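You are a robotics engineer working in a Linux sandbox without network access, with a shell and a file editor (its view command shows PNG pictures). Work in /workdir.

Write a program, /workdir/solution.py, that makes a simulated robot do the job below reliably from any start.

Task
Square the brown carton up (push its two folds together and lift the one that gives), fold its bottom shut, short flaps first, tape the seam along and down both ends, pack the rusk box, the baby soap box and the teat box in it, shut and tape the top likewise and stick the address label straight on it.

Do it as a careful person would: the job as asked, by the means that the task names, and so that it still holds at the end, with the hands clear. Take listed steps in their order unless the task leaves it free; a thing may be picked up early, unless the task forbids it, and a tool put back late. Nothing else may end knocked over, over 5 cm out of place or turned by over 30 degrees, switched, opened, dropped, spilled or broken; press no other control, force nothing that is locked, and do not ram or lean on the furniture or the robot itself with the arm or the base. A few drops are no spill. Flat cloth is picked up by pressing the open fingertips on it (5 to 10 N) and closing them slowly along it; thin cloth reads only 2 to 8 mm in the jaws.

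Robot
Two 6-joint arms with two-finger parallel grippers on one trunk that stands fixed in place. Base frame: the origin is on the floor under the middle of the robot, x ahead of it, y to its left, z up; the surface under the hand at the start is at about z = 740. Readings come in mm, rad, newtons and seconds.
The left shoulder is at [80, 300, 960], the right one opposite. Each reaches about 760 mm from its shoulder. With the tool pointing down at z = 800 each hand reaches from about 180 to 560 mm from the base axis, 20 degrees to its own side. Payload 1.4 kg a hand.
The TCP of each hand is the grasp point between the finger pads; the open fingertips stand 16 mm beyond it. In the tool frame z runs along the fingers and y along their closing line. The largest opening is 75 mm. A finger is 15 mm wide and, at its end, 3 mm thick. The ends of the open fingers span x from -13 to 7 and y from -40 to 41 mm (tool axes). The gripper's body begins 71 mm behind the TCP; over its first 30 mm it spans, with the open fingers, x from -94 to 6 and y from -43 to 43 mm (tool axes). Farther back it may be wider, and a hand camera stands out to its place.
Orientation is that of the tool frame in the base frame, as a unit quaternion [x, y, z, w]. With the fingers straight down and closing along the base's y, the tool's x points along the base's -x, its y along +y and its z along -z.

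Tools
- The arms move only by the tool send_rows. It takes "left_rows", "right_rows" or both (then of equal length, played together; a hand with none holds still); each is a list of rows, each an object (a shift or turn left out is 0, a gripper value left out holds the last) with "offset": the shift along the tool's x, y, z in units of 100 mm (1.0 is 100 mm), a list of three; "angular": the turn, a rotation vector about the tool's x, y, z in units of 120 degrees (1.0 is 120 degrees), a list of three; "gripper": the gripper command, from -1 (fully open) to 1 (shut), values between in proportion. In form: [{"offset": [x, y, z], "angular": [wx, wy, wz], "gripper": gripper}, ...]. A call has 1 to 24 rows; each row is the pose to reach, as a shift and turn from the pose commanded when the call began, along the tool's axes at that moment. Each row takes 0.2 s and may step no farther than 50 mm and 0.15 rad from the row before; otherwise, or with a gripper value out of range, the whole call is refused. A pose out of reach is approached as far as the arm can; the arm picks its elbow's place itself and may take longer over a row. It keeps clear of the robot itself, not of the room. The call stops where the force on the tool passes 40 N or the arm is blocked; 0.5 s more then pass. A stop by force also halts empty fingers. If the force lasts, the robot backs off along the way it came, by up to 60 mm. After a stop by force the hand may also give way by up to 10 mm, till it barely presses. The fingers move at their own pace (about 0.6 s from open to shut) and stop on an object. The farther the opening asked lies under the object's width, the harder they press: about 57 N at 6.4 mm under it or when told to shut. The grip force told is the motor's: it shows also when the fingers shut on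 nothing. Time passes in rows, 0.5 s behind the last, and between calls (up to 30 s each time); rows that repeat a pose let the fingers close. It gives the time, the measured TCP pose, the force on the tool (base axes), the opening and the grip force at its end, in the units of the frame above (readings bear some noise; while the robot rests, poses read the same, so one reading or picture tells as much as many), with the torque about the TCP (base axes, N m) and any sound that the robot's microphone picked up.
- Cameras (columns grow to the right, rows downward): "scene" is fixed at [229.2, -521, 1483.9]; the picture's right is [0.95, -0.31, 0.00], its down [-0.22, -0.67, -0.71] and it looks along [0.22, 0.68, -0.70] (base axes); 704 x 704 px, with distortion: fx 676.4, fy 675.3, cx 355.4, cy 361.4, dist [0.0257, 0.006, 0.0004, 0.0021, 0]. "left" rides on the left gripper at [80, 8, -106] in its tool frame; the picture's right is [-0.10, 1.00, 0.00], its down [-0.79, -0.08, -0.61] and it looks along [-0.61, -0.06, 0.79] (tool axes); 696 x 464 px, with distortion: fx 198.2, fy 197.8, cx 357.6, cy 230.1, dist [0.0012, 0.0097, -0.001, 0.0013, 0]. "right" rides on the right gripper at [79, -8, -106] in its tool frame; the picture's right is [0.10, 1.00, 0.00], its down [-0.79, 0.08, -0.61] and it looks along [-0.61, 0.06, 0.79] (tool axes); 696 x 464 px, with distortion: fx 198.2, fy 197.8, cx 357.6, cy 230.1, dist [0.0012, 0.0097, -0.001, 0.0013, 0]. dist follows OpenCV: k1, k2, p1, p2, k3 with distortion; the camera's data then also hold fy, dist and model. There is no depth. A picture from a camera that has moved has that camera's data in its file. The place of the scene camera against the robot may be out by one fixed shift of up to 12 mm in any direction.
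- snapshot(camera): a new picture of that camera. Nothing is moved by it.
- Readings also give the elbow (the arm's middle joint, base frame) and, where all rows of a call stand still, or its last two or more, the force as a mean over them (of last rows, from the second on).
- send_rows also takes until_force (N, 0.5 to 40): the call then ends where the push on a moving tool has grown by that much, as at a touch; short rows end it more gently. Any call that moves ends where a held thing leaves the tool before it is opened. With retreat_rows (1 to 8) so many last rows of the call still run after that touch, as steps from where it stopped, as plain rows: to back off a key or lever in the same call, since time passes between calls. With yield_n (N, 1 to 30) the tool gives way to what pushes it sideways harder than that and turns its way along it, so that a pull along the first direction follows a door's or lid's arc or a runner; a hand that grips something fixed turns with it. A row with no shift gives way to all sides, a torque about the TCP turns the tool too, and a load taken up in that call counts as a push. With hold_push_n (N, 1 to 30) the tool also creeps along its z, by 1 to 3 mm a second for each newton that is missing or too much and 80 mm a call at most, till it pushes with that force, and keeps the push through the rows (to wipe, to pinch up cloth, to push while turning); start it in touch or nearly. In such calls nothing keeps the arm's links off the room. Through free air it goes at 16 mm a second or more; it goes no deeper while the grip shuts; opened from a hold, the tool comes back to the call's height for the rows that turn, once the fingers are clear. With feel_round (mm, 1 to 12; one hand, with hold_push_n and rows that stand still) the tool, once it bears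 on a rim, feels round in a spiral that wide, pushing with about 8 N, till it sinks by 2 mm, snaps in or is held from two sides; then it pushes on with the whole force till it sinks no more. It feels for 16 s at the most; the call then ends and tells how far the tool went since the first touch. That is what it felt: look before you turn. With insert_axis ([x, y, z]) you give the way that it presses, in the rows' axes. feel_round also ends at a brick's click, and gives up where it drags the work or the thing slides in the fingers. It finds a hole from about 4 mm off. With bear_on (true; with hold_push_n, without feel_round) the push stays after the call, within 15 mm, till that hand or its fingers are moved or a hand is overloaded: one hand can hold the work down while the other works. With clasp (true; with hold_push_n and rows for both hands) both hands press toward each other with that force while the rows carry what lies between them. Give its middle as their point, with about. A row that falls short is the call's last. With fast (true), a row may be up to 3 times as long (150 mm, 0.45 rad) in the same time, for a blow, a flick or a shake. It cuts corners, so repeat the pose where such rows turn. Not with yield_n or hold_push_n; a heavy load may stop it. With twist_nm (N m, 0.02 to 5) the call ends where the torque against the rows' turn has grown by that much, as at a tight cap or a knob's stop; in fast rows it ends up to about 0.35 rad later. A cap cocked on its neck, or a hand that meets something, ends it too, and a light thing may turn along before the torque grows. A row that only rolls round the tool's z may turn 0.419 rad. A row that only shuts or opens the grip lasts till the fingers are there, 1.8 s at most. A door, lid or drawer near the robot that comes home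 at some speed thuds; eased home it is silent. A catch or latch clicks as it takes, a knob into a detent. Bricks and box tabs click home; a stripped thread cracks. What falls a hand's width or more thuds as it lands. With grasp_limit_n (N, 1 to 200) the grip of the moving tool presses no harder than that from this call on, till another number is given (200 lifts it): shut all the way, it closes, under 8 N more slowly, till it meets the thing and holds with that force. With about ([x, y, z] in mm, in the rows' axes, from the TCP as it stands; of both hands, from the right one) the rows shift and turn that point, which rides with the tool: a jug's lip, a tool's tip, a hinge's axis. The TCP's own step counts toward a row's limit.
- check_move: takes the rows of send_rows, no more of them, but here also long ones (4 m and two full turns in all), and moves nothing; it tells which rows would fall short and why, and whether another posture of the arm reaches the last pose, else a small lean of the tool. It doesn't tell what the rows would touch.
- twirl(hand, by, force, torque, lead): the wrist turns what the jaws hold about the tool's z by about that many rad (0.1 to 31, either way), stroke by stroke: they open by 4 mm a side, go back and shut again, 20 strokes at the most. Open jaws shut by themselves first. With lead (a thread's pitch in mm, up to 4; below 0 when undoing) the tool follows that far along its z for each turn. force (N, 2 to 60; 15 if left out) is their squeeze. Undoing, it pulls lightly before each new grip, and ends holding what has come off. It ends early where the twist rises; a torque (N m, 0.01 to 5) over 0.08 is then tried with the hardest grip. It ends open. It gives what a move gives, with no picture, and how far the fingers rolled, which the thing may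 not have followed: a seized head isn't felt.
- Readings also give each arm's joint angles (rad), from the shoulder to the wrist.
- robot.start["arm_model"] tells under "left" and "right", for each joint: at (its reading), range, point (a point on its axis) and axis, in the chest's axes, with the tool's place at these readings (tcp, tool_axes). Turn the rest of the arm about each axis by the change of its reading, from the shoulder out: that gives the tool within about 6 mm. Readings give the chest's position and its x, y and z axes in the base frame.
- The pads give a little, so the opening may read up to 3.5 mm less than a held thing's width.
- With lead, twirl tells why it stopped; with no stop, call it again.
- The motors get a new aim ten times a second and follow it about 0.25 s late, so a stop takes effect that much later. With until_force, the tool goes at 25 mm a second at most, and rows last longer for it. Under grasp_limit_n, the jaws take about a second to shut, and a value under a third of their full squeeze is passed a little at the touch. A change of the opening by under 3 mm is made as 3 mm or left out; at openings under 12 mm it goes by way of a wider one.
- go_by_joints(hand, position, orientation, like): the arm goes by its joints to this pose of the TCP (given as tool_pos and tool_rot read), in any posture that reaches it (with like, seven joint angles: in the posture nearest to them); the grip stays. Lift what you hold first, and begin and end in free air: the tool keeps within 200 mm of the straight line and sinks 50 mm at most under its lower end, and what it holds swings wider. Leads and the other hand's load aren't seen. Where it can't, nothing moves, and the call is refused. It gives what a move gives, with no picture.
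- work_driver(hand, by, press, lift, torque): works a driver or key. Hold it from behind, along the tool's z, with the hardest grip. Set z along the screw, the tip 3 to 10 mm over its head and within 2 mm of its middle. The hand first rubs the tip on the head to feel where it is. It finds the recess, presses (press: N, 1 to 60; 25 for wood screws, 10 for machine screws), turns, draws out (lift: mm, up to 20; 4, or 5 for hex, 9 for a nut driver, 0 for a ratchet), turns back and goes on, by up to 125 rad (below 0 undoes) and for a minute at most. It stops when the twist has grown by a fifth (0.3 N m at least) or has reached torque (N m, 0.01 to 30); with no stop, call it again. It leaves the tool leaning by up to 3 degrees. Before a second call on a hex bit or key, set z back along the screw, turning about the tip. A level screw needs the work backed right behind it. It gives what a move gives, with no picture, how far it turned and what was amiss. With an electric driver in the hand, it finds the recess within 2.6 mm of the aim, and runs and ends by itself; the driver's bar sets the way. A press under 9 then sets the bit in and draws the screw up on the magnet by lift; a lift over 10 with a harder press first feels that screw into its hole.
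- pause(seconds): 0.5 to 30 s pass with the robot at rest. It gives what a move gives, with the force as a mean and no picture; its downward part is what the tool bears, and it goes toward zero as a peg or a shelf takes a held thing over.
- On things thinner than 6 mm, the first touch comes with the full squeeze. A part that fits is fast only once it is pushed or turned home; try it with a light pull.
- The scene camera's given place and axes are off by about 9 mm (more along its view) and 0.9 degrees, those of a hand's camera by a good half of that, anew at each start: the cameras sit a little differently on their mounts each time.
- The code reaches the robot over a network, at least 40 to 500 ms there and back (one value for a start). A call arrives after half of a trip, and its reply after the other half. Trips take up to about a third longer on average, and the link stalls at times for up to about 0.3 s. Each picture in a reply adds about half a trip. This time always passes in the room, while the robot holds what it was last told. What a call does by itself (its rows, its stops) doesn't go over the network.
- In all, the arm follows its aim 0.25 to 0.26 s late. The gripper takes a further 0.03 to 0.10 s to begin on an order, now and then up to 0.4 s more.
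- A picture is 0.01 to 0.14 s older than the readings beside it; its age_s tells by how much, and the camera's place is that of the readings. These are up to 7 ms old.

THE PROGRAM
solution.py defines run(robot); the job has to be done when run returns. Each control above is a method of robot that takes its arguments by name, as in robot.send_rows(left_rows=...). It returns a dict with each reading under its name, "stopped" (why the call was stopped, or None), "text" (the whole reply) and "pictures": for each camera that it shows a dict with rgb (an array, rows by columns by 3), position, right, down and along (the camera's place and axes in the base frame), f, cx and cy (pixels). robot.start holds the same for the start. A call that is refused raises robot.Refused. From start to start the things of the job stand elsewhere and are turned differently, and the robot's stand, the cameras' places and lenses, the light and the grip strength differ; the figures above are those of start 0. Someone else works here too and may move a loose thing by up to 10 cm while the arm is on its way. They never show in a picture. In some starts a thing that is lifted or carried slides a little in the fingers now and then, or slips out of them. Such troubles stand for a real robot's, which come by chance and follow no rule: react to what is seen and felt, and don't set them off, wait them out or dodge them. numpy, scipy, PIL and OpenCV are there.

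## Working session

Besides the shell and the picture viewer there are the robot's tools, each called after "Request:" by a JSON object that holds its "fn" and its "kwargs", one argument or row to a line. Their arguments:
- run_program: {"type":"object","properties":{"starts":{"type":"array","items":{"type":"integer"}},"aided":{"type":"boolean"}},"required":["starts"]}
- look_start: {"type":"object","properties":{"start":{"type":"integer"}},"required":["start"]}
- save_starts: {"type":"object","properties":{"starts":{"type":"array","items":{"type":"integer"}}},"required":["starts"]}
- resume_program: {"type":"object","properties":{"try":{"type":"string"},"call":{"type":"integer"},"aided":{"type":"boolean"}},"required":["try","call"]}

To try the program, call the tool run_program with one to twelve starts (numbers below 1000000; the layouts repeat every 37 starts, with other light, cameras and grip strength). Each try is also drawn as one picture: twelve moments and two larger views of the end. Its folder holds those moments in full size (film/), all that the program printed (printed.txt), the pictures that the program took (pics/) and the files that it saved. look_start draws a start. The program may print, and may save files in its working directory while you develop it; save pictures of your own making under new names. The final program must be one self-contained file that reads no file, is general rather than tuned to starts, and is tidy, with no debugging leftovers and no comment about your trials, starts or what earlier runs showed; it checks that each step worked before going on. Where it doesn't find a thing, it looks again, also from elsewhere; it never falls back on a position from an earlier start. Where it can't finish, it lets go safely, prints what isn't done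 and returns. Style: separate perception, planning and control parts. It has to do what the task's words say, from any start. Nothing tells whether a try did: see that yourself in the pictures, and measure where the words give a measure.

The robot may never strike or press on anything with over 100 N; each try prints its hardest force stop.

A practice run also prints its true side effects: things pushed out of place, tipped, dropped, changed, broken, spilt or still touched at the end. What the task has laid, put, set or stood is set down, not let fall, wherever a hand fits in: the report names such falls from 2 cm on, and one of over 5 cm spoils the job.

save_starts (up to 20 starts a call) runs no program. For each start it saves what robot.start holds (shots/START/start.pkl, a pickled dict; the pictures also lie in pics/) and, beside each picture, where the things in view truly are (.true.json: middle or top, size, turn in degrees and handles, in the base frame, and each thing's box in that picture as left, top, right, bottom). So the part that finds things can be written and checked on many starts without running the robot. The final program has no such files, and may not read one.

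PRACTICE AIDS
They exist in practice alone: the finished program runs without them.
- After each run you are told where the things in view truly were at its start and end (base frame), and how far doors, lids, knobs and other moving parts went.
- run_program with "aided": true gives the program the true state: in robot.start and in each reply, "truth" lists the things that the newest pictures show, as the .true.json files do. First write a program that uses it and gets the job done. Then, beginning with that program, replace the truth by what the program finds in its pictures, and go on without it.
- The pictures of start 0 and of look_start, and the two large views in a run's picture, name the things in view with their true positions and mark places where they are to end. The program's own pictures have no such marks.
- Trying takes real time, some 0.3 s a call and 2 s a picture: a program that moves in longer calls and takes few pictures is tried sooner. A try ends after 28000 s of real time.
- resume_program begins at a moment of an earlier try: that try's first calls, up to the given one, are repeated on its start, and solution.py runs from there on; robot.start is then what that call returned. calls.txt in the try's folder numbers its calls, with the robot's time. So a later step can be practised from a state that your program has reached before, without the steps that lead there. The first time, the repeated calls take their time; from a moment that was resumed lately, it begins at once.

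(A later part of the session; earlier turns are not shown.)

```bash
cd /workdir && cat src/g_*
```

```text
# ---------------------------------------------------- the steps of the job

class Job:
    def __init__(self, robot):
        self.room = Room()
        self.arms = Arms(robot, self.room)
        self.eyes = Eyes(self.arms)

    def raise_fold(self, F, angles, effort=1.0):
        """Leads the right fold along its arc; tells how far the fingertips lag behind, in the axes of F."""
        arms, way = self.arms, [fold_lift(F, deg) for deg in angles]
        arms.line(RIGHT, [arms.leaning(RIGHT, T, [(effort * fold_load(F, deg), tip_of(T))]) for deg, T in zip(angles, way)], step=7)
        fold_note(self, F, angles[-1])
        return (tip_of(way[-1]) - tip_of(arms.read[RIGHT])) @ F[:3, :3] * (not DRY)

    def open_folds(self, F):
        """Pushes the folds together and lifts the right one till the layers part; tells where the carton proved to be."""
        arms = self.arms
        F = raised(F, arms.feel_down(RIGHT, fold_lift(F, 0, 14, -1)) * (not DRY) + 1)
        log('table', F[2, 3])
        for height, effort in ((-2, 1.2), (-4, 1.2), (0, 1.2), (-6, 1.3), (-2, 1.4), (2, 1.3)):
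            G = raised(F, height)
            arms.settle(RIGHT, fold_lift(G, 2, 10))
            lag = self.raise_fold(G, (2,), effort)
            if lag[1] > -26:
                G = G @ pose(-Y * (lag[1] + 7))
                self.raise_fold(G, (2, 10, 20), effort)
                if self.raise_fold(G, (28, 36), effort)[1] < 3:
                    return G
                self.raise_fold(G, (28, 20, 10, 2))
            arms.line(RIGHT, fold_lift(G, 2, 14), step=8)
        raise Trouble("the carton does not open")

    def square_up(self):
        """Opens the flat carton and bends it on beyond square, since it springs back."""
        arms, carton = self.arms, self.room.carton
        F = footing(carton)
        shift = min(92 + HALF_LENGTH + SIZES["feeder"][1] / 2 - app(inv(F), self.room.things["feeder"][0][:3, 3])[1], 27)
        arms.travel(RIGHT, fold_lift(F, 0, 14 + shift, 60), jaws=0)
        arms.travel(LEFT, eased(LEFT, fold_stop(F, 10, 50, 0)), jaws=0)
        F = raised(F, arms.feel_down(LEFT, fold_stop(F, 10, 0, 0)) * (not DRY))
        log('table', F[2, 3])
        arms.line(LEFT, [fold_stop(F, 10, 2, 0), fold_stop(F, -max(shift, 8), 2, 0)], step=6)
        F = F @ pose(Y * (F[:3, 1] @ (tip_of(arms.read[LEFT]) - tip_of(fold_stop(F, 0, 0, 0)))))
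        fold_note(self, F, 0)
        stop = fold_stop(F, 3, 0)
        arms.line(LEFT, [fold_stop(F, 5, 8, 0), fold_stop(F, 4, 10), raised(stop, -2)], step=6)
        arms.line(LEFT, arms.leaning(LEFT, stop, [(F[:3, :3] @ (0, -8, -11), tip_of(stop))]), step=6)
        F = self.open_folds(raised(F, TABLE - F[2, 3]))
        self.raise_fold(F, (45, 55, 70))
        self.raise_fold(F, (78, 86))
        arms.line(LEFT, [raised(stop, 8), fold_stop(F, 30, 70), eased(LEFT, fold_stop(F, 170, 170))], step=20)
        self.raise_fold(F, (93, 100))
        self.raise_fold(F, (112, 124, 138))
        self.raise_fold(F, (124, 112, 100, 90), 0.3)
        arms.line(RIGHT, fold_lift(F, 90, 25, 50), step=12)
        carton.pose, carton.skew = lying_pose(F, 87), 3.0
        fold_note(self, F, 90)

    def stand_on_top(self):
        """Lifts the lying carton by a bottom flap and stands it on its open top."""
        arms, carton = self.arms, self.room.carton
        start, end = carton.squared_about("far long"), carton_pose(*WORK_SPOTS[True], True)
        first = tipped(start, 22)
        hook = [put(tip_of(roof_pinch(tipped(start, deg))), roof_pinch(first)[:3, :3]) for deg in (0, 11, 22)]
        arms.travel(LEFT, backed(hook[0], 45), jaws=50)
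        arms.line(LEFT, hook[0], step=12)
        note(self, "in")
        arms.line(LEFT, hook[1:], jaws=16, step=10)
        arms.grip(LEFT, 0)
        note(self, "pinched")
        way = [aloft(between(first, end, f), 15) for f in np.linspace(0, 1, 7)] + [end]
        arms.line(LEFT, [roof_pinch(C) for C in way[:4]], step=12, turn=0.08)
        note(self, "half")
        arms.line(LEFT, [roof_pinch(C) for C in way[4:]], step=12, turn=0.08)
        carton.pose = end @ inv(start) @ carton.pose
        note(self, "down")
        arms.grip(LEFT, 40)
        arms.line(LEFT, backed(roof_pinch(end), 45), step=12)
        note(self, "stood")

    def carry(self, goal):
        """Takes the standing carton by both short flaps, pulls it square and sets it down, keeping hold."""
        arms, carton = self.arms, self.room.carton
        self.pinch(RIGHT, far_short_pinch(carton.squared_about("far short"), 0))
        if not carton.other_end_open:
            arms.line(RIGHT, [far_short_pinch(between(carton.pose, goal, f), 0) for f in np.linspace(0, 1, 6)], step=12, turn=0.07)
            carton.pose = goal
            note(self, "dragged")
            self.eyes.find_carton(carton)
        self.pinch(LEFT, near_short_pinch(carton.squared_about("near short"), 0))
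        note(self, "pinched")
        way = [raised(between(carton.pose, goal, f), 8) for f in np.linspace(0, 1, 6)] + [goal]
        tilts = np.linspace(0, 10, len(way))
        arms.lines({LEFT: [near_short_pinch(C, -tilt) for C, tilt in zip(way, tilts)],
                    RIGHT: [far_short_pinch(C, tilt) for C, tilt in zip(way, tilts)]}, step=12, turn=0.07)
        carton.pose, carton.skew = goal, 0.0
        note(self, "carried", "carried")

    def pinch(self, hand, T, opening=50):
        """Takes a flap between the jaws."""
        self.arms.travel(hand, eased(hand, backed(T, 45)), jaws=opening)
        self.arms.line(hand, T, step=12)
        self.arms.grip(hand, 0)
        if not DRY and not -1 < self.arms.opening[hand] < 6:
            raise Trouble("the jaws did not get the flap")

    def push_flap(self, hand, side, push, angles, held_at):
        """One hand pushes a flap over while the other steadies the carton by its pinch."""
        arms, C, holder = self.arms, self.room.carton.pose, OTHER[hand]
        for deg in angles:
            given = (tip_of(arms.read[holder]) - tip_of(held_at)) * (1, 1, 0) * (not DRY)
            T = moved(push(C, deg), given)
            (force, _), = load = flap_load(C, side, deg, T)
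            miss = arms.servo(hand, T, load, along={holder: arms.leaning(holder, held_at, [(-force * (1, 1, 0), tip_of(held_at))])})
            note(self, f"{side} {deg} miss {miss:.0f}", deg == angles[-1] and side.replace(" ", "_"))
            if miss > 15 and not DRY:
                raise Trouble(f"the {side} flap does not give")
        self.room.carton.flaps[side] = min(deg, 90)

    def fold_short_flaps(self):
        """Begins with both short flaps in the jaws, and ends with the far one held down."""
        arms, C = self.arms, self.room.carton.pose
        arms.line(LEFT, near_short_fork(C, -5), jaws=FORK, step=5)
        self.push_flap(LEFT, "near short", near_short_fork, (16, 32, 48, 64, 80), far_short_pinch(C, 10))
        arms.bias[LEFT] *= 0
        arms.line(LEFT, near_short_push(C, 84), jaws=0, turn=0.12)
        self.push_flap(LEFT, "near short", near_short_push, (100, 130, 163), far_short_pinch(C, 10))
        arms.line(LEFT, [near_short_push(C, deg) for deg in (140, 115, 90, 60)], step=12, turn=0.1)
        self.pinch(LEFT, long_pinch(C, "far long", 0))
        note(self, "pinched")
        arms.line(RIGHT, far_short_fork(C, 8), jaws=FORK, step=5)
        self.push_flap(RIGHT, "far short", far_short_fork, (20, 36, 54, 72, 90), long_pinch(C, "far long", 0))

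    def roll_long_flap(self, side, angles):
        """Turns the pinched flap about its hinge."""
        self.arms.line(LEFT, [long_pinch(self.room.carton.pose, side, deg) for deg in angles], turn=0.08)
        self.room.carton.flaps[side] = angles[-1]
        note(self, f"{side} {angles[-1]}")

    def leave_long_flap(self, side):
        carton = self.room.carton
        self.arms.grip(LEFT, 14)
        self.arms.line(LEFT, backed(long_pinch(carton.pose, side, carton.flaps[side]), 40), step=12)
        note(self, "left it", side.replace(" ", "_"))

    def press(self, hand, T, force, **pace):
        self.arms.line(hand, self.arms.leaning(hand, T, [(-Z * force, tip_of(T))]), **{"step": 8, **pace})

    def fold_long_flaps(self):
        """Begins with the far long flap in the left jaws, and ends with both held down by the left fingertips."""
        arms, carton = self.arms, self.room.carton
        C = carton.pose
        arms.bias[LEFT] *= 0
        self.roll_long_flap("far long", (15, 30, 45, 58))
        T = far_short_fork(C, 90)
        arms.line(RIGHT, [raised(T, 12), moved(T, Z * 45 - C[:3, 1] * 15), moved(T, Z * 70 - C[:3, 1] * 20)], step=12)
        self.roll_long_flap("far long", (72,))
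        arms.travel(RIGHT, far_long_press(C, 72, 30), jaws=0)
        self.press(RIGHT, far_long_press(C, 72), 6)
        note(self, "pressed")
        self.leave_long_flap("far long")
        self.press(RIGHT, far_long_press(C, 90), 10)
        carton.flaps["far long"] = 90
        self.pinch(LEFT, long_pinch(C, "near long", 0))
        note(self, "pinched")
        self.roll_long_flap("near long", (15, 30))
        self.roll_long_flap("near long", (45, 60, 80))
        self.roll_long_flap("near long", (60, SPRUNG))
        self.leave_long_flap("near long")
        arms.line(RIGHT, [far_long_press(C, deg) for deg in (75, 60, 45)] + [far_long_press(C, 45, 45)], step=10)
        carton.flaps["far long"] = 45
        arms.travel(RIGHT, raised(GUN_REST @ GUN_WORK_GRIP, 150), jaws=50)
        arms.travel(LEFT, raised(seam_hold(C, SPRUNG)[0], 40), jaws=75)
        note(self, "above")
        self.eyes.find_carton(carton)
        for deg in (SPRUNG, 50, 62, 75, 90):
            T, opening = seam_hold(carton.pose, deg)
            self.press(LEFT, T, 13 * sind(deg) * (deg > SPRUNG), jaws=opening)
            note(self, f"landing {deg}")
        carton.flaps.update({"near long": 90, "far long": 90})
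        note(self, "held", "held")

    def move_gun(self, start, goal):
        """Carries the tape gun by the end of its handle."""
        arms = self.arms
        start, end = start @ GUN_CARRY_GRIP, goal @ GUN_CARRY_GRIP
        arms.travel(RIGHT, raised(start, 70), jaws=50)
        arms.line(RIGHT, start, step=12)
        arms.grip(RIGHT, 0)
        arms.line(RIGHT, [raised(start, 30), raised(end, 30)], step=15, turn=0.1)
        arms.line(RIGHT, end, step=5)
        arms.grip(RIGHT, 50)
        arms.line(RIGHT, raised(end, 80))
        self.room.place("gun", goal)

    def take_gun(self):
        arms = self.arms
        arms.travel(RIGHT, raised(GUN_REST @ GUN_WORK_GRIP, 90), jaws=50)
        T = self.eyes.thing("blue tape gun", RIGHT, GUN_REST) @ GUN_WORK_GRIP
        arms.line(RIGHT, [raised(T, 40), T], step=12)
        arms.grip(RIGHT, 0)
        del self.room.things["gun"]
        arms.load[RIGHT] = gun_balls(GUN_WORK_GRIP)
        arms.line(RIGHT, raised(T, 120), step=15)

    def lay_gun_down(self):
        arms, T = self.arms, GUN_REST @ GUN_WORK_GRIP
        arms.travel(RIGHT, raised(T, 80))
        arms.line(RIGHT, [raised(T, 20), T], step=8)
        arms.grip(RIGHT, 50)
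        arms.load[RIGHT] = np.zeros((0, 4))
        arms.line(RIGHT, raised(T, 80))
        self.room.place("gun", GUN_REST)

    def gun_aim(self, roller, nose, force=np.zeros(3)):
        """The right hand's aim for a roller that exerts this force; both in the carton's frame."""
        C = self.room.carton.pose
        G = gun_at(C, roller + self.gun_offset, nose)
        loads = [(Z * GUN_WEIGHT, app(G, GUN_CENTRE)), (C[:3, :3] @ force, app(G, ROLLER))]
        return self.arms.leaning(RIGHT, G @ GUN_WORK_GRIP, loads)

    def roller_place(self):
        return app(inv(self.room.carton.pose) @ self.arms.read[RIGHT] @ inv(GUN_WORK_GRIP), ROLLER)

    def roll_tape(self, stops):
        """Rolls from stop to stop; each reading corrects the surface's place and the pull that the tape needs."""
        for start, stop in zip(stops, stops[1:]):
            aims = []
            for s in np.linspace(start, stop, 2 + int(abs(stop - start) / 12))[1:]:
                roller, normal, ahead = seam_path(s)
                aims.append(self.gun_aim(roller, seam_nose(s), self.pull * ahead - seam_pressure(s) * normal))
            self.arms.line(RIGHT, aims, step=7, turn=0.1)
            error = (self.roller_place() - roller - self.gun_offset) * (not DRY)
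            self.pull = np.clip(self.pull - 0.12 * error @ ahead, -2, 3)
            if max(abs(normal)) > 0.99:
                self.gun_offset = np.clip(self.gun_offset + 0.7 * (error @ normal) * normal, -18, 18)
            gun_note(self, f"s{stop} e{error @ ahead:.0f},{error @ normal:.0f} p{self.pull:.1f}")

    def roll_over_edge(self):
        """Goes on till the roller sinks at the seam's end, which tells where the wall is."""
        level = self.roller_place()[2]
        for s in range(106, 150, 7):
            self.arms.line(RIGHT, self.gun_aim(np.array([-s, 0, TOP + ROLLER_RADIUS]), seam_nose(s), -self.pull * X - 4.5 * Z), step=7, turn=0.1)
            x, _, z = self.roller_place()
            gun_note(self, f"edge {s}")
            if z < level - 6 or DRY and s > 120:
                self.gun_offset[0] = x + END + ROLLER_RADIUS * np.sqrt(1 - np.clip(1 - (level - z) / ROLLER_RADIUS, 0, 1) ** 2)
                return
        raise Trouble("the tape gun does not get over the carton's edge")

    def tape_seam(self):
        arms, C = self.arms, self.room.carton.pose
        self.gun_offset, self.pull = Z * 8, 0.0
        first, last = seam_path(-TAPE_RUN)[0], seam_path(TAPE_RUN)[0]
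        arms.travel(RIGHT, self.gun_aim(first + 30 * X, 20))
        arms.line(RIGHT, self.gun_aim(first + 10 * X, 20), step=7)
        self.roll_tape((-TAPE_RUN, -TAPE_RUN, -160, -140, -128, -118, -105, -80, -40))
        arms.line(LEFT, raised(seam_hold(C)[0], 50), step=10)
        arms.travel(LEFT, side_hold(C, 30), jaws=0)
        self.press(LEFT, side_hold(C), 12)
        note(self, "side")
        self.roll_tape((-40, 20, 70, 96))
        self.roll_over_edge()
        self.roll_tape((132, 140, 152, 166, TAPE_RUN))
        arms.heard.clear()
        arms.line(RIGHT, [self.gun_aim(last + shift, -55) for shift in ((-22, -5, 15), (-45, -55, 110))], step=12)
        if not DRY and not any("snap" in sound for sound in arms.heard):
            raise Trouble("the tape did not part")
        arms.line(LEFT, side_hold(C, 40), step=10)

    def tumble(self, way, axle, half_span):
        """Clasps the carton between the fingertips, at both ends of an axle through it, and takes it along a way of poses."""
        arms, slack = self.arms, 0.0
        motions = [C @ inv(way[0]) for C in way]
        normals = {hand: way[0][:3, :3] @ unit(half_span) * SIDE[hand] for hand in HANDS}
        touches = {}
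        for hand in HANDS:
            point = app(way[0], axle + SIDE[hand] * half_span)
            touches[hand] = max((wall_touch(point, normals[hand], lean, slant) for lean in range(-70, 71, 7) for slant in (36, 45, 54)),
                                key=lambda T: arms.margin(hand, [moved(T, 20 * normals[hand])] + [M @ T for M in motions],
                                                          ignore=(*CARTON_PARTS, "other arm")))
            log(hand, arms.margin(hand, [M @ touches[hand] for M in motions], ignore=(*CARTON_PARTS, "other arm")), touches[hand][:3, 2] * 10)

        def aims(M, out, push):
            poses = {hand: M @ moved(touches[hand], normals[hand] * out) for hand in HANDS}
            return {hand: arms.leaning(hand, T, [(-push * M[:3, :3] @ normals[hand], tip_of(T))]) for hand, T in poses.items()}

        for hand, T in aims(motions[0], 20, 0).items():
            arms.travel(hand, T, jaws=0)
        arms.lines(aims(motions[0], 2, 0), step=8)
        for M in motions[:1] + motions:
            arms.lines(aims(M, slack, 9), step=10, turn=0.1)
            beyond = np.mean([normals[hand] @ (tip_of(inv(M) @ arms.read[hand]) - tip_of(touches[hand])) for hand in HANDS])
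            slack += 0.7 * (beyond - slack) * (not DRY)
            note(self, f"clasp {beyond:.0f}"); tumble_note(self, M @ way[0])
            if slack < -14:
                raise Trouble("the carton is not between the hands")
        arms.lines(aims(motions[-1], slack + 2, 0), step=4)
        arms.lines(aims(motions[-1], 22, 0), step=10)

    def turn_upright(self):
        """Two quarter turns, with a rest on the far short wall between them."""
        carton = self.room.carton
        start, spot, across = carton.pose, (PACK_SPOT, PACK_HEADING), Y * (HALF_WIDTH + CARD)
        way = [start, raised(start, 20), between(raised(start, 20), tumbled(*spot, 185, 15), 0.6)]
        way += [tumbled(*spot, height, deg) for height, deg in ((185, 30), (180, 60), (END + 22, 90), (END - 3, 90))]
        self.tumble(way, -10 * Z, across)
        carton.pose = start = tumbled(*spot, END, 90)
        mark(self, "half")
        way = [start] + [tumbled(*spot, height, deg) for height, deg in ((END + 20, 90), (145, 120), (125, 150), (78, 180), (TOP - 1, 180))]
        self.tumble(way, -28 * Z, across)
        self.room.carton = Carton(carton_pose(*spot, False), False)

    def pick(self, name):
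        arms, size = self.arms, GOODS[name]
        box = self.eyes.thing(name, LEFT, self.room.things[name][0])
        T = max((box @ pose((0, 0, 0), rot(Z, turn)) @ box_grip(size) for turn in (0, 180)),
                key=lambda T: arms.margin(LEFT, [T, raised(T, 80)], 75, ignore=(name, "table")))
        arms.travel(LEFT, raised(T, 80), jaws=75)
        arms.line(LEFT, T, step=14)
        arms.grip(LEFT, 0, grasp_limit_n=10)
        del self.room.things[name]
        corners = np.array([(x, y, -1) for x in (-1, 0, 1) for y in (-1, 1)]) * size / 2
        arms.load[LEFT] = np.c_[app(inv(box_grip(size)), corners), np.zeros(6)]
        arms.line(LEFT, raised(T, 80), step=14)
        note(self, "pinched " + name)

    def stow(self, name):
        """Sets the held box down in the carton; a tilt keeps the hand off the long flaps."""
        arms, size, C = self.arms, GOODS[name], self.room.carton.pose
        across, base, tilt = BERTHS[name]
        box = C @ pose((23, across, FLOOR + base + size[2] / 2 + size[1] / 2 * abs(sind(tilt)) + 1))
        T = box @ pose((0, 0, 0), rot(X, tilt)) @ box_grip(size)
        way = [eased(LEFT, C @ pose((x, across * part, z), rot(X, tilt * part) @ down(0)))
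               for x, z, part in ((-8, 190, 0), (-8, 100, 0.1), (-8, 62, 0.35), (8, 34, 0.7))]
        arms.travel(LEFT, way[0])
        arms.line(LEFT, way[1:], step=15)
        arms.line(LEFT, T, step=8)
        note(self, "down", name.split()[0], "left")
        arms.grip(LEFT, size[1] + 10)
        arms.load[LEFT] = np.zeros((0, 4))
        arms.line(LEFT, way[::-1], step=15)

    def pack(self):
        self.arms.travel(RIGHT, PARKED[RIGHT])
        for name in GOODS:
            self.eyes.find_carton(self.room.carton)
            self.pick(name)
            self.stow(name)
        self.arms.grip(LEFT, 50, grasp_limit_n=200)
        note(self, "packed", "packed", "left")

    def shut_end(self):
        carton = self.room.carton
        self.eyes.find_carton(carton)
        self.arms.travel(LEFT, PARKED[LEFT])
        self.carry(carton_pose(*WORK_SPOTS[carton.other_end_open], carton.other_end_open))
        self.fold_short_flaps()
        mark(self, "short")
        self.fold_long_flaps()
        mark(self, "long")
        self.take_gun()
        self.tape_seam()
        self.lay_gun_down()
```

```bash
cd /workdir && cat dev/harness.py dev/dry2.py dev/see.py dev/last.sh dev/sub.py dev/mont.py
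```

```text
# ---- development harness (not part of the final program)
import os, sys, pickle, builtins, traceback
DRY = os.getcwd().startswith('/tmp/dry')
np.set_printoptions(precision=1, suppress=True, linewidth=200)
LOG = open('log.txt', 'w'); CALLS = open('who.txt', 'w')
def log(*a): builtins.print(*a, file=LOG, flush=True)
def ints(v): return str(np.round(v).astype(int).tolist()).replace(' ', '')
class Spy:
    def __init__(s, robot, n): s.r = robot; s.n = n; s.start = s.last = robot.start; s.Refused = robot.Refused; s.truth = {}; s.keep(robot.start)
    def keep(s, r):
        s.last = r; s.t = r.get('t', s.__dict__.get('t', 0))
        s.now = {t['name'].replace('brown carton ', ''): t for t in r.get('truth') or []}
        for k, t in s.now.items(): s.truth[k] = dict(t, t=s.t)
        return r
    def __getattr__(s, name):
        def call(**k):
            job = s.__dict__.get('job')
            if job and not DRY: os.makedirs('st', exist_ok=True); pickle.dump(state_of(job), open(f'st/{s.n}.pkl', 'wb'))
            s.n += 1; r = s.keep(getattr(s.r, name)(**k)); f = sys._getframe(); who = []
            while f:
                if isinstance(f.f_locals.get('self'), Job) or f.f_code.co_name == 'trial': who.append(f'{f.f_code.co_name}:{f.f_lineno}')
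                f = f.f_back
            builtins.print(s.n, f'{s.t:.0f}', name, *who[:2], r.get('stopped') or '', *[l for l in r.get('text', '').split('\n') if l.startswith('heard')], file=CALLS, flush=True)
            return r
        return call
def shot(job, cam, name):
    p = job.arms.picture(cam); a = job.arms
    if not DRY:
        pickle.dump(dict(p, read=dict(a.reading), opening=dict(a.opening), truth=a.robot.now), open(name + '.pkl', 'wb')); cv2.imwrite(name + '.png', p['rgb'][:, :, ::-1])
    return p
def true_carton(T, guess):
    if not ('left wall' in T and 'right wall' in T):
        c = T.get('brown carton')
        if not c: return None
        d = toward(c['yaw']); d = d * np.sign(d @ guess[:3, 0]); n = np.cross(Z, d); m = np.array(c['centre'])
        return pose(m + n * 76.75 * np.sign(n @ (guess[:3, 3] - m)), frame(Z, d))
    a, c = [np.array(T[k]['centre']) for k in ('left wall', 'right wall')]; d = toward(T['brown carton']['yaw']) if 'brown carton' in T else unit((c - a) * [1, 1, 0])
    return pose((a + c) / 2, frame(Z, d * np.sign(d @ guess[:3, 0])))
def note(job, tag='', snap=None, cam='scene'):
    a = job.arms; s = a.robot
    if snap: shot(job, cam, snap)
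    T = s.now; ab = lambda k: ''.join(w[0] for w in k.split()[:2]); out = []
    if DRY: T = {}
    for h in HANDS:
        F = a.push(h); e = tip_of(a.read[h]) - tip_of(a.aim[h])
        if np.linalg.norm(e) > 3: out.append(f'{h[0].upper()}e{ints(e)}F{ints(F)}')
    out += [f'w{a.opening[h]:.1f}' for h in HANDS if 'pinch' in str(tag)]
    out += [f"{ab(k)}={T[k]['now']:.0f}" for k in sorted(T) if ('flap' in k and abs(T[k]['now']) > 3) or k == 'left wall']
    c = T.get('brown carton')
    if c and job.room.carton and c['tilt'] > 60:
        C = job.room.carton.pose; D = true_carton(T, C)
        out.append(f"d{ints(app(inv(C), D[:3, 3]))} {wrap(facing(D) - facing(C)):.1f}deg t{c['tilt']}")
    elif c: out.append(f"{ints(c['centre'])} y{c['yaw']:.0f} t{c['tilt']}")
    log(f'[{s.t:.0f}] {tag}', *out, *a.heard[getattr(a, 'told', 0):]); a.told = len(a.heard)
def gun_note(job, w):
    a = job.arms; C = job.room.carton.pose; G = a.read[RIGHT] @ inv(GUN_WORK_GRIP); t = a.robot.now.get('blue tape gun')
    c = a.robot.now.get('brown carton'); log(f'[{a.robot.t:.0f}] {w} roller{ints(app(inv(C) @ G, ROLLER))} n{np.degrees(np.arctan2(-G[:3, 0] @ C[:3, 0], -G[2, 0])):.0f}', ints(C[:3, :3].T @ (t['centre'] - G[:3, 3])) if t else '', 'd' + ints(app(inv(C), true_carton(a.robot.now, C)[:3, 3])) if c else '', *[l[7:] for l in a.heard[getattr(a, 'told', 0):]]); a.told = len(a.heard)
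TN = {'label': 'address label', 'gun': 'blue tape gun', 'carton': 'brown carton'}
def vision_miss(eyes, name, T):
    if name != 'carton':
        t = T.get(TN.get(name, name)); C = eyes.pose_of(name)
        return t and f"{ints(C[:3, 3] - t['centre'])}{wrap(heading(C[:3, 0]) - t['yaw'] + 90 * (name == 'label'), 180):.0f}"
    P = np.array([b[0][:3, 3] for b in eyes.room.carton.panels()]); e = {}
    for k, t in T.items():
        if k == 'brown carton' or 'wall' in k or 'flap' in k:
            Q = P[::3] if 'flap' not in k else np.delete(P, slice(0, 12, 3), 0); d = Q - t['centre']; e[k] = d[np.linalg.norm(d, axis=1).argmin()]
    if e: m = np.median([*e.values()], 0); return f"{ints(m)}~{max(np.linalg.norm(v - m) for v in e.values()):.0f}"
def sight_note(eyes, view, name, fits): eyes.fits = fits
_sight = Eyes.sight
def noted_sight(eyes, view, name, span=0, turn=0):
    if DRY: return True
    r = eyes.arms.robot; os.makedirs('v', exist_ok=True)
    if not hasattr(view, 'n'): view.n = r.n; cv2.imwrite(f'v/{r.n}.png', view.rgb[:, :, ::-1])
    pickle.dump(dict(state_of(r.job), view={k: v for k, v in vars(view).items() if k not in ('rgb', 'tone')}, truth=r.now, args=(name, span, turn)), open(f'v/{view.n}_{name[:4]}.pkl', 'wb'))
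    ok = _sight(eyes, view, name, span, turn); f = sys._getframe()
    while not isinstance(f.f_locals.get('self'), Job) and f.f_code.co_name not in ('trial', 'survey'): f = f.f_back
    if ok or span: log(f'@{view.n} {f.f_code.co_name} {view.hand[0]} {name[:4]}', ints([100 * f[2] for f in eyes.fits]), vision_miss(eyes, name, r.now) if ok else 'NO')
    return ok
Eyes.sight = noted_sight
def state_of(job):
    d = {k: v for k, v in job.__dict__.items() if k not in ('room', 'arms', 'eyes')}
    return dict(job=d, things=job.room.things, carton=job.room.carton and job.room.carton.__dict__, aim=job.arms.aim, bias=job.arms.bias, load=job.arms.load, command=job.arms.command, errors={h: c.errors for h, c in job.arms.calibration.items()}, doubt=job.eyes.doubt)
def mark(job, name):
    n = job.arms.robot.n; log(f'== {name}: call {n} t {job.arms.robot.t:.0f}')
    pickle.dump(state_of(job), open(f'state_{n}.pkl', 'wb'))
def restore(job, st):
    job.__dict__.update(st['job']); job.room.things = st['things']; a = job.arms
    if st['carton']: job.room.carton = Carton(None, 0); job.room.carton.__dict__.update(st['carton'])
    a.bias, a.load, a.command = st['bias'], st['load'], dict(st.get('command', st['aim']))
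    for h in HANDS: a.recalibrate(h, Calibration(h, st['errors'][h]) if 'errors' in st else a.calibration[h])
    if 'doubt' in st: job.eyes.doubt = st['doubt']
def begin(robot, run=None, call=0):
    job = Job(Spy(robot, call))
    f = f'/workdir/runs/{run}/state_{call}.pkl'; job.arms.robot.job = job
    if not os.path.exists(f): f = f'/workdir/runs/{run}/st/{call}.pkl'
    if run and os.path.exists(f):
        restore(job, pickle.load(open(f, 'rb')))
    if DRY:
        if run: job.arms.robot.r.T = dict(job.arms.command); job.arms.read = dict(job.arms.aim)
        play = job.arms.play
        def checked(paths, jaws=None, **k):
            a = job.arms; n = max(map(len, paths.values())); w = {}; m = 9; keep = dict(a.read)
            for i in range(n):
                a.read.update({h: p[min(i, len(p) - 1)] for h, p in paths.items()})
                for h in paths:
                    op = dict(a.opening)
                    if (jaws or {}).get(h) is not None and i > 2: a.opening[h] = jaws[h]
                    c = a.clearance(h); a.opening = op; m = min(m, leeway(h, a.read[h]))
                    for nm, v in zip(c.names, c(joints(h, a.read[h]))[0]): w[h[0] + ':' + nm] = min(w.get(h[0] + ':' + nm, 99), v)
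            a.read = keep; w = {k: round(float(v)) for k, v in w.items() if v < 8}
            if w or m < .06:
                f = sys._getframe()
                while not isinstance(f.f_locals.get('self'), Job) and f.f_code.co_name != 'trial': f = f.f_back
                log(f'  ! {f.f_code.co_name}:{f.f_lineno} m{m:.2f} {w}')
            return play(paths, jaws, **k)
        job.arms.play = checked
    return job
def things6(job):
    for k, c, size, yaw in (('rusk box', (286, 178, 760), (125, 55, 40), -86), ('baby soap box', (391, 177, 756), (85, 55, 32), -88), ('teat box', (388, 361, 760), (90, 48, 40), 9), ('feeder', (546, 190, 777), (118, 120, 75), 0), ('label', (520, 190, 815), (114, 76, 1), 0), ('gun', (414, -451, 769), SIZES['gun'], -6)):
        job.room.things[k] = block(pose(c, rot(Z, yaw)), size)
    job.room.things['board'] = block(pose((712, -66, 872), rot(Y, 28)), (6, 420, 300))
def run(robot):
    try: trial(robot)
    except Exception: log(''.join(l for l in traceback.format_exc().splitlines(True) if 'solution.py' in l or not l.startswith(' ')))
def tumble_note(job, C):
    T = job.arms.robot.now
    if not DRY: log('    ', *[k + ints(app(inv(C), T[k]['centre'])) for k in ('left wall', 'right wall', 'back wall', 'brown carton') if k in T])
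def things_true(job):
    T = job.arms.robot.truth; l = T['address label']; T.setdefault('label feeder', dict(l, centre=np.add(l['centre'], 26 * toward(l['yaw'] + 90) - 38 * Z), size=(120, 118, 75)))
    for k, name in (('rusk box',) * 2, ('baby soap box',) * 2, ('teat box',) * 2, ('feeder', 'label feeder'), ('label', 'address label')):
        job.room.things[k] = block(pose(T[name]['centre'], rot(Z, T[name]['yaw'])), T[name]['size'])
    F = job.room.things['feeder'][0] @ pose((0, 0, 0), rot(Z, 90))
    job.room.things['board'] = block(F @ pose((166, -256, 95), rot(Y, 28)), (6, 420, 300))
    job.room.things['gun'] = block(F @ pose((-132, -650, -8)), SIZES['gun'])

def fold_note(job, F, tag):
    a = job.arms; T = a.robot.now; c = T.get('brown carton', {}); w = next((abs(T[k]['now'] - o) for k, o in (('left wall', 0), ('right wall', 0), ('back wall', 180)) if k in T), 0)
    log(f'[{a.robot.t:.0f}]', tag, f'L{ints(tip_of(a.read[LEFT]) - tip_of(fold_stop(F, 0, 0)))}F{ints(a.push(LEFT)[1:])}' if tag < 75 else '', f'Re{ints(tip_of(a.read[RIGHT]) - tip_of(fold_lift(F, tag)))}F{ints(a.push(RIGHT)[1:])}', f'w{w:.0f} t{c.get("tilt")}', ints(app(inv(F), c['centre'])) if c else '', c.get('yaw'))
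def flat_true(job):
    T = job.arms.robot.truth; c = T.get('brown carton')
    F = pose((*c['centre'][:2], TABLE), rot(Z, c['yaw'] + 90)) if c else pose((T['right wall']['centre'][0], T['right wall']['centre'][1] + 185, TABLE))
    job.room.carton = Carton(lying_pose(F, 2), True); job.room.carton.skew = 88.0
if DRY:
    def dry_discover(eyes, view, name, near):
        job = eyes.arms.robot.job; things_true(job); flat_true(job); job.room.place('label', job.room.things['label'][0] @ pose((0, 0, 0), rot(Z, 90))); return True
    Eyes.discover = dry_discover
"""dry run of solution.py with ideal kinematics; prints warnings (-v: whole log)"""
import sys,os,pickle,runpy,json,re,time; sys.path.insert(0,'/workdir/dev')
from dry import *
m=re.search(r"^[^#\n]*begin\(robot, *'(\w+_start(\d+))', *(\d+)",open('/workdir/trial.py').read(),re.M)
start=int(m.group(2)) if m else int(os.environ.get('S',6))
os.makedirs('/tmp/dry',exist_ok=True);os.chdir('/tmp/dry');f=Fake(start=start%37)
if m: f.t=float([l.split()[1] for l in open(f'/workdir/runs/{m.group(1)}/calls.txt') if l.split()[0]==m.group(3)][0]);f.start=f.reply()
t0=time.time();runpy.run_path('/workdir/solution.py')['run'](f)
seen={}
for l in open('log.txt'):
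    if l.startswith('  !'):
        _,where,m,w=l.split(None,3);d=seen.setdefault(where,{'m':9});d['m']=min(d['m'],float(m[1:]))
        for k,v in eval(w).items():
            if '-a' in sys.argv or not re.search('short|long|carton|gun|table',k): d[k]=min(d.get(k,99),v)
    elif '-v' in sys.argv or not l.startswith('['): print(l.rstrip())
for k,d in seen.items():
    if len(d)>1 or d['m']<.08: print('!',k,d)
print('dry t',round(f.t),'cpu',round(time.time()-t0,1))
from lib import *
import lib,pickle,json,glob,time
from lay import truth
class Still:
    def __init__(s,start): s.start=start;s.next=None
    def snapshot(s,camera): return s.next or s.start
FITS=[]
lib.sight_note=lambda eyes,view,name,fits: FITS.__setitem__(slice(None),fits)
def eyes_at(s):
    r=Still(pickle.load(open(f'/workdir/shots/{s%37}/start.pkl','rb')));return Eyes(Arms(r,Room()))
def pkl_view(e,f,cam=None):
    p=pickle.load(open(f,'rb'));cam=cam or min(HANDS,key=lambda h:np.linalg.norm(p['read'][h][:3,3]-p['position']));r={'pictures':{cam:p}}
    if 'jpg' in p: p['rgb']=cv2.imdecode(p['jpg'],1)
    for h in HANDS: T=p['read'][h];r.update({h+'_tool_pos':T[:3,3],h+'_tool_rot':Rotation.from_matrix(T[:3,:3]).as_quat(),h+'_width':p['opening'][h]})
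    e.arms.robot.next=r;v=e.view(cam);v.truth=p['truth'];v.p=p;return v
def draw(e,v,names,col=(0,255,0),im=None,k=2,err=np.zeros(6)):
    v.camera=e.arms.calibration[v.hand].camera(v.reading,v.given);v=v.nudged(err)
    if im is None: im=cv2.resize(np.clip(v.rgb*(100/v.rgb.mean()),0,255).astype(np.uint8),None,fx=k,fy=k,interpolation=cv2.INTER_CUBIC)
    for n in names:
        lines,blocks=e.shape(n,np.zeros(11))
        P=pieces_of(lines,1+(np.linalg.norm(lines[:,1]-lines[:,0],axis=1)/7).astype(int)).mean(1)
        for p in v.pixels(P[v.shows(P,blocks+e.screens(n))]): cv2.circle(im,tuple(np.round(((p+.5)*k-.5)*4).astype(int).tolist()),3,col,-1,cv2.LINE_AA,2)
    return im
def save(ims,cols=2,scale=1,out='/workdir/m.png'):
    h=max(i.shape[0] for i in ims);w=max(i.shape[1] for i in ims);rows=-(-len(ims)//cols);W=np.zeros((h*rows,w*cols,3),np.uint8)
    for i,im in enumerate(ims): W[i//cols*h:i//cols*h+im.shape[0],i%cols*w:i%cols*w+im.shape[1]]=im
    cv2.imwrite(out,cv2.resize(W,None,fx=scale,fy=scale,interpolation=cv2.INTER_AREA)[:,:,::-1])
def tpose(t): return pose(t['centre'],rot(Z,t['yaw']))
TN={'label':'address label','gun':'blue tape gun','carton':'brown carton'}
def miss(e,n,T):
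    t=T.get(TN.get(n,n))
    if not t: return None
    if n=='carton': C=e.room.carton.squared_about('near long')@pose(-Y*76.75)
    else: C=e.room.things[n][0]
    return np.r_[(C[:3,3]-t['centre'])[:2],wrap(heading(C[:3,0])-t['yaw']+90*(n=='label'),180)]
#!/bin/bash
rm -f /workdir/m.png; d=$(ls -d /workdir/runs/*/ | sort -V | tail -1); cd $d; echo $d; cat log.txt; cat printed.txt | tail -8
if [ $# -gt 0 ]; then set -- $(eval echo "$@"); python3 /workdir/dev/mont.py "$@"; fi
tail -1 calls.txt | cut -c1-40
import re
def sub(f,a,b):
    f=path(f)
    s=open(f).read();assert a in s,a;open(f,'w').write(s.replace(a,b))
def redef(f,name,text):
    """replace a def (top level or method) by text"""
    f=path(f)
    s=open(f).read();m=re.search(r'^( *)def '+name+r'\(.*?(?=^\1(?:def |class |[A-Z#@])|^\S|\Z)',s,re.S|re.M) if False else None
    L=s.split('\n');i=next(k for k,l in enumerate(L) if re.match(r' *def '+name+r'\(',l));ind=len(L[i])-len(L[i].lstrip())
    j=next((k for k in range(i+1,len(L)) if L[k].strip() and len(L[k])-len(L[k].lstrip())<=ind),len(L))
    while not L[j-1].strip(): j-=1
    open(f,'w').write('\n'.join(L[:i]+text.strip('\n').split('\n')+L[j:]))
def add(f,text):
    f=path(f);s=open(f).read().rstrip('\n');open(f,'w').write(s+'\n'+text.rstrip('\n')+'\n')
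def path(f):
    import glob
    return f if '/' in f else glob.glob('/workdir/src/'+f[0]+'_*.py')[0]
import sys
from PIL import Image
def mont(paths,out='/workdir/m.png',cols=2,scale=1.0,crop=None):
    ims=[Image.open(p).convert('RGB') for p in paths if __import__("os").path.exists(p)]
    if crop: ims=[im.crop(crop) for im in ims]
    ims=[im.resize((int(im.width*scale),int(im.height*scale)),Image.LANCZOS) for im in ims]
    if not ims: return
    w=max(i.width for i in ims);h=max(i.height for i in ims)
    rows=(len(ims)+cols-1)//cols
    W=Image.new('RGB',(w*cols,h*rows))
    for i,im in enumerate(ims): W.paste(im,((i%cols)*w,(i//cols)*h))
    W.save(out)
if __name__=='__main__':
    import argparse
    a=argparse.ArgumentParser();a.add_argument('p',nargs='+');a.add_argument('-c',type=int,default=2);a.add_argument('-s',type=float,default=1);a.add_argument('-o',default='/workdir/m.png');a.add_argument('-k',default=None)
    a=a.parse_args();mont(a.p,a.o,a.c,a.s,tuple(map(int,a.k.split(','))) if a.k else None)
```

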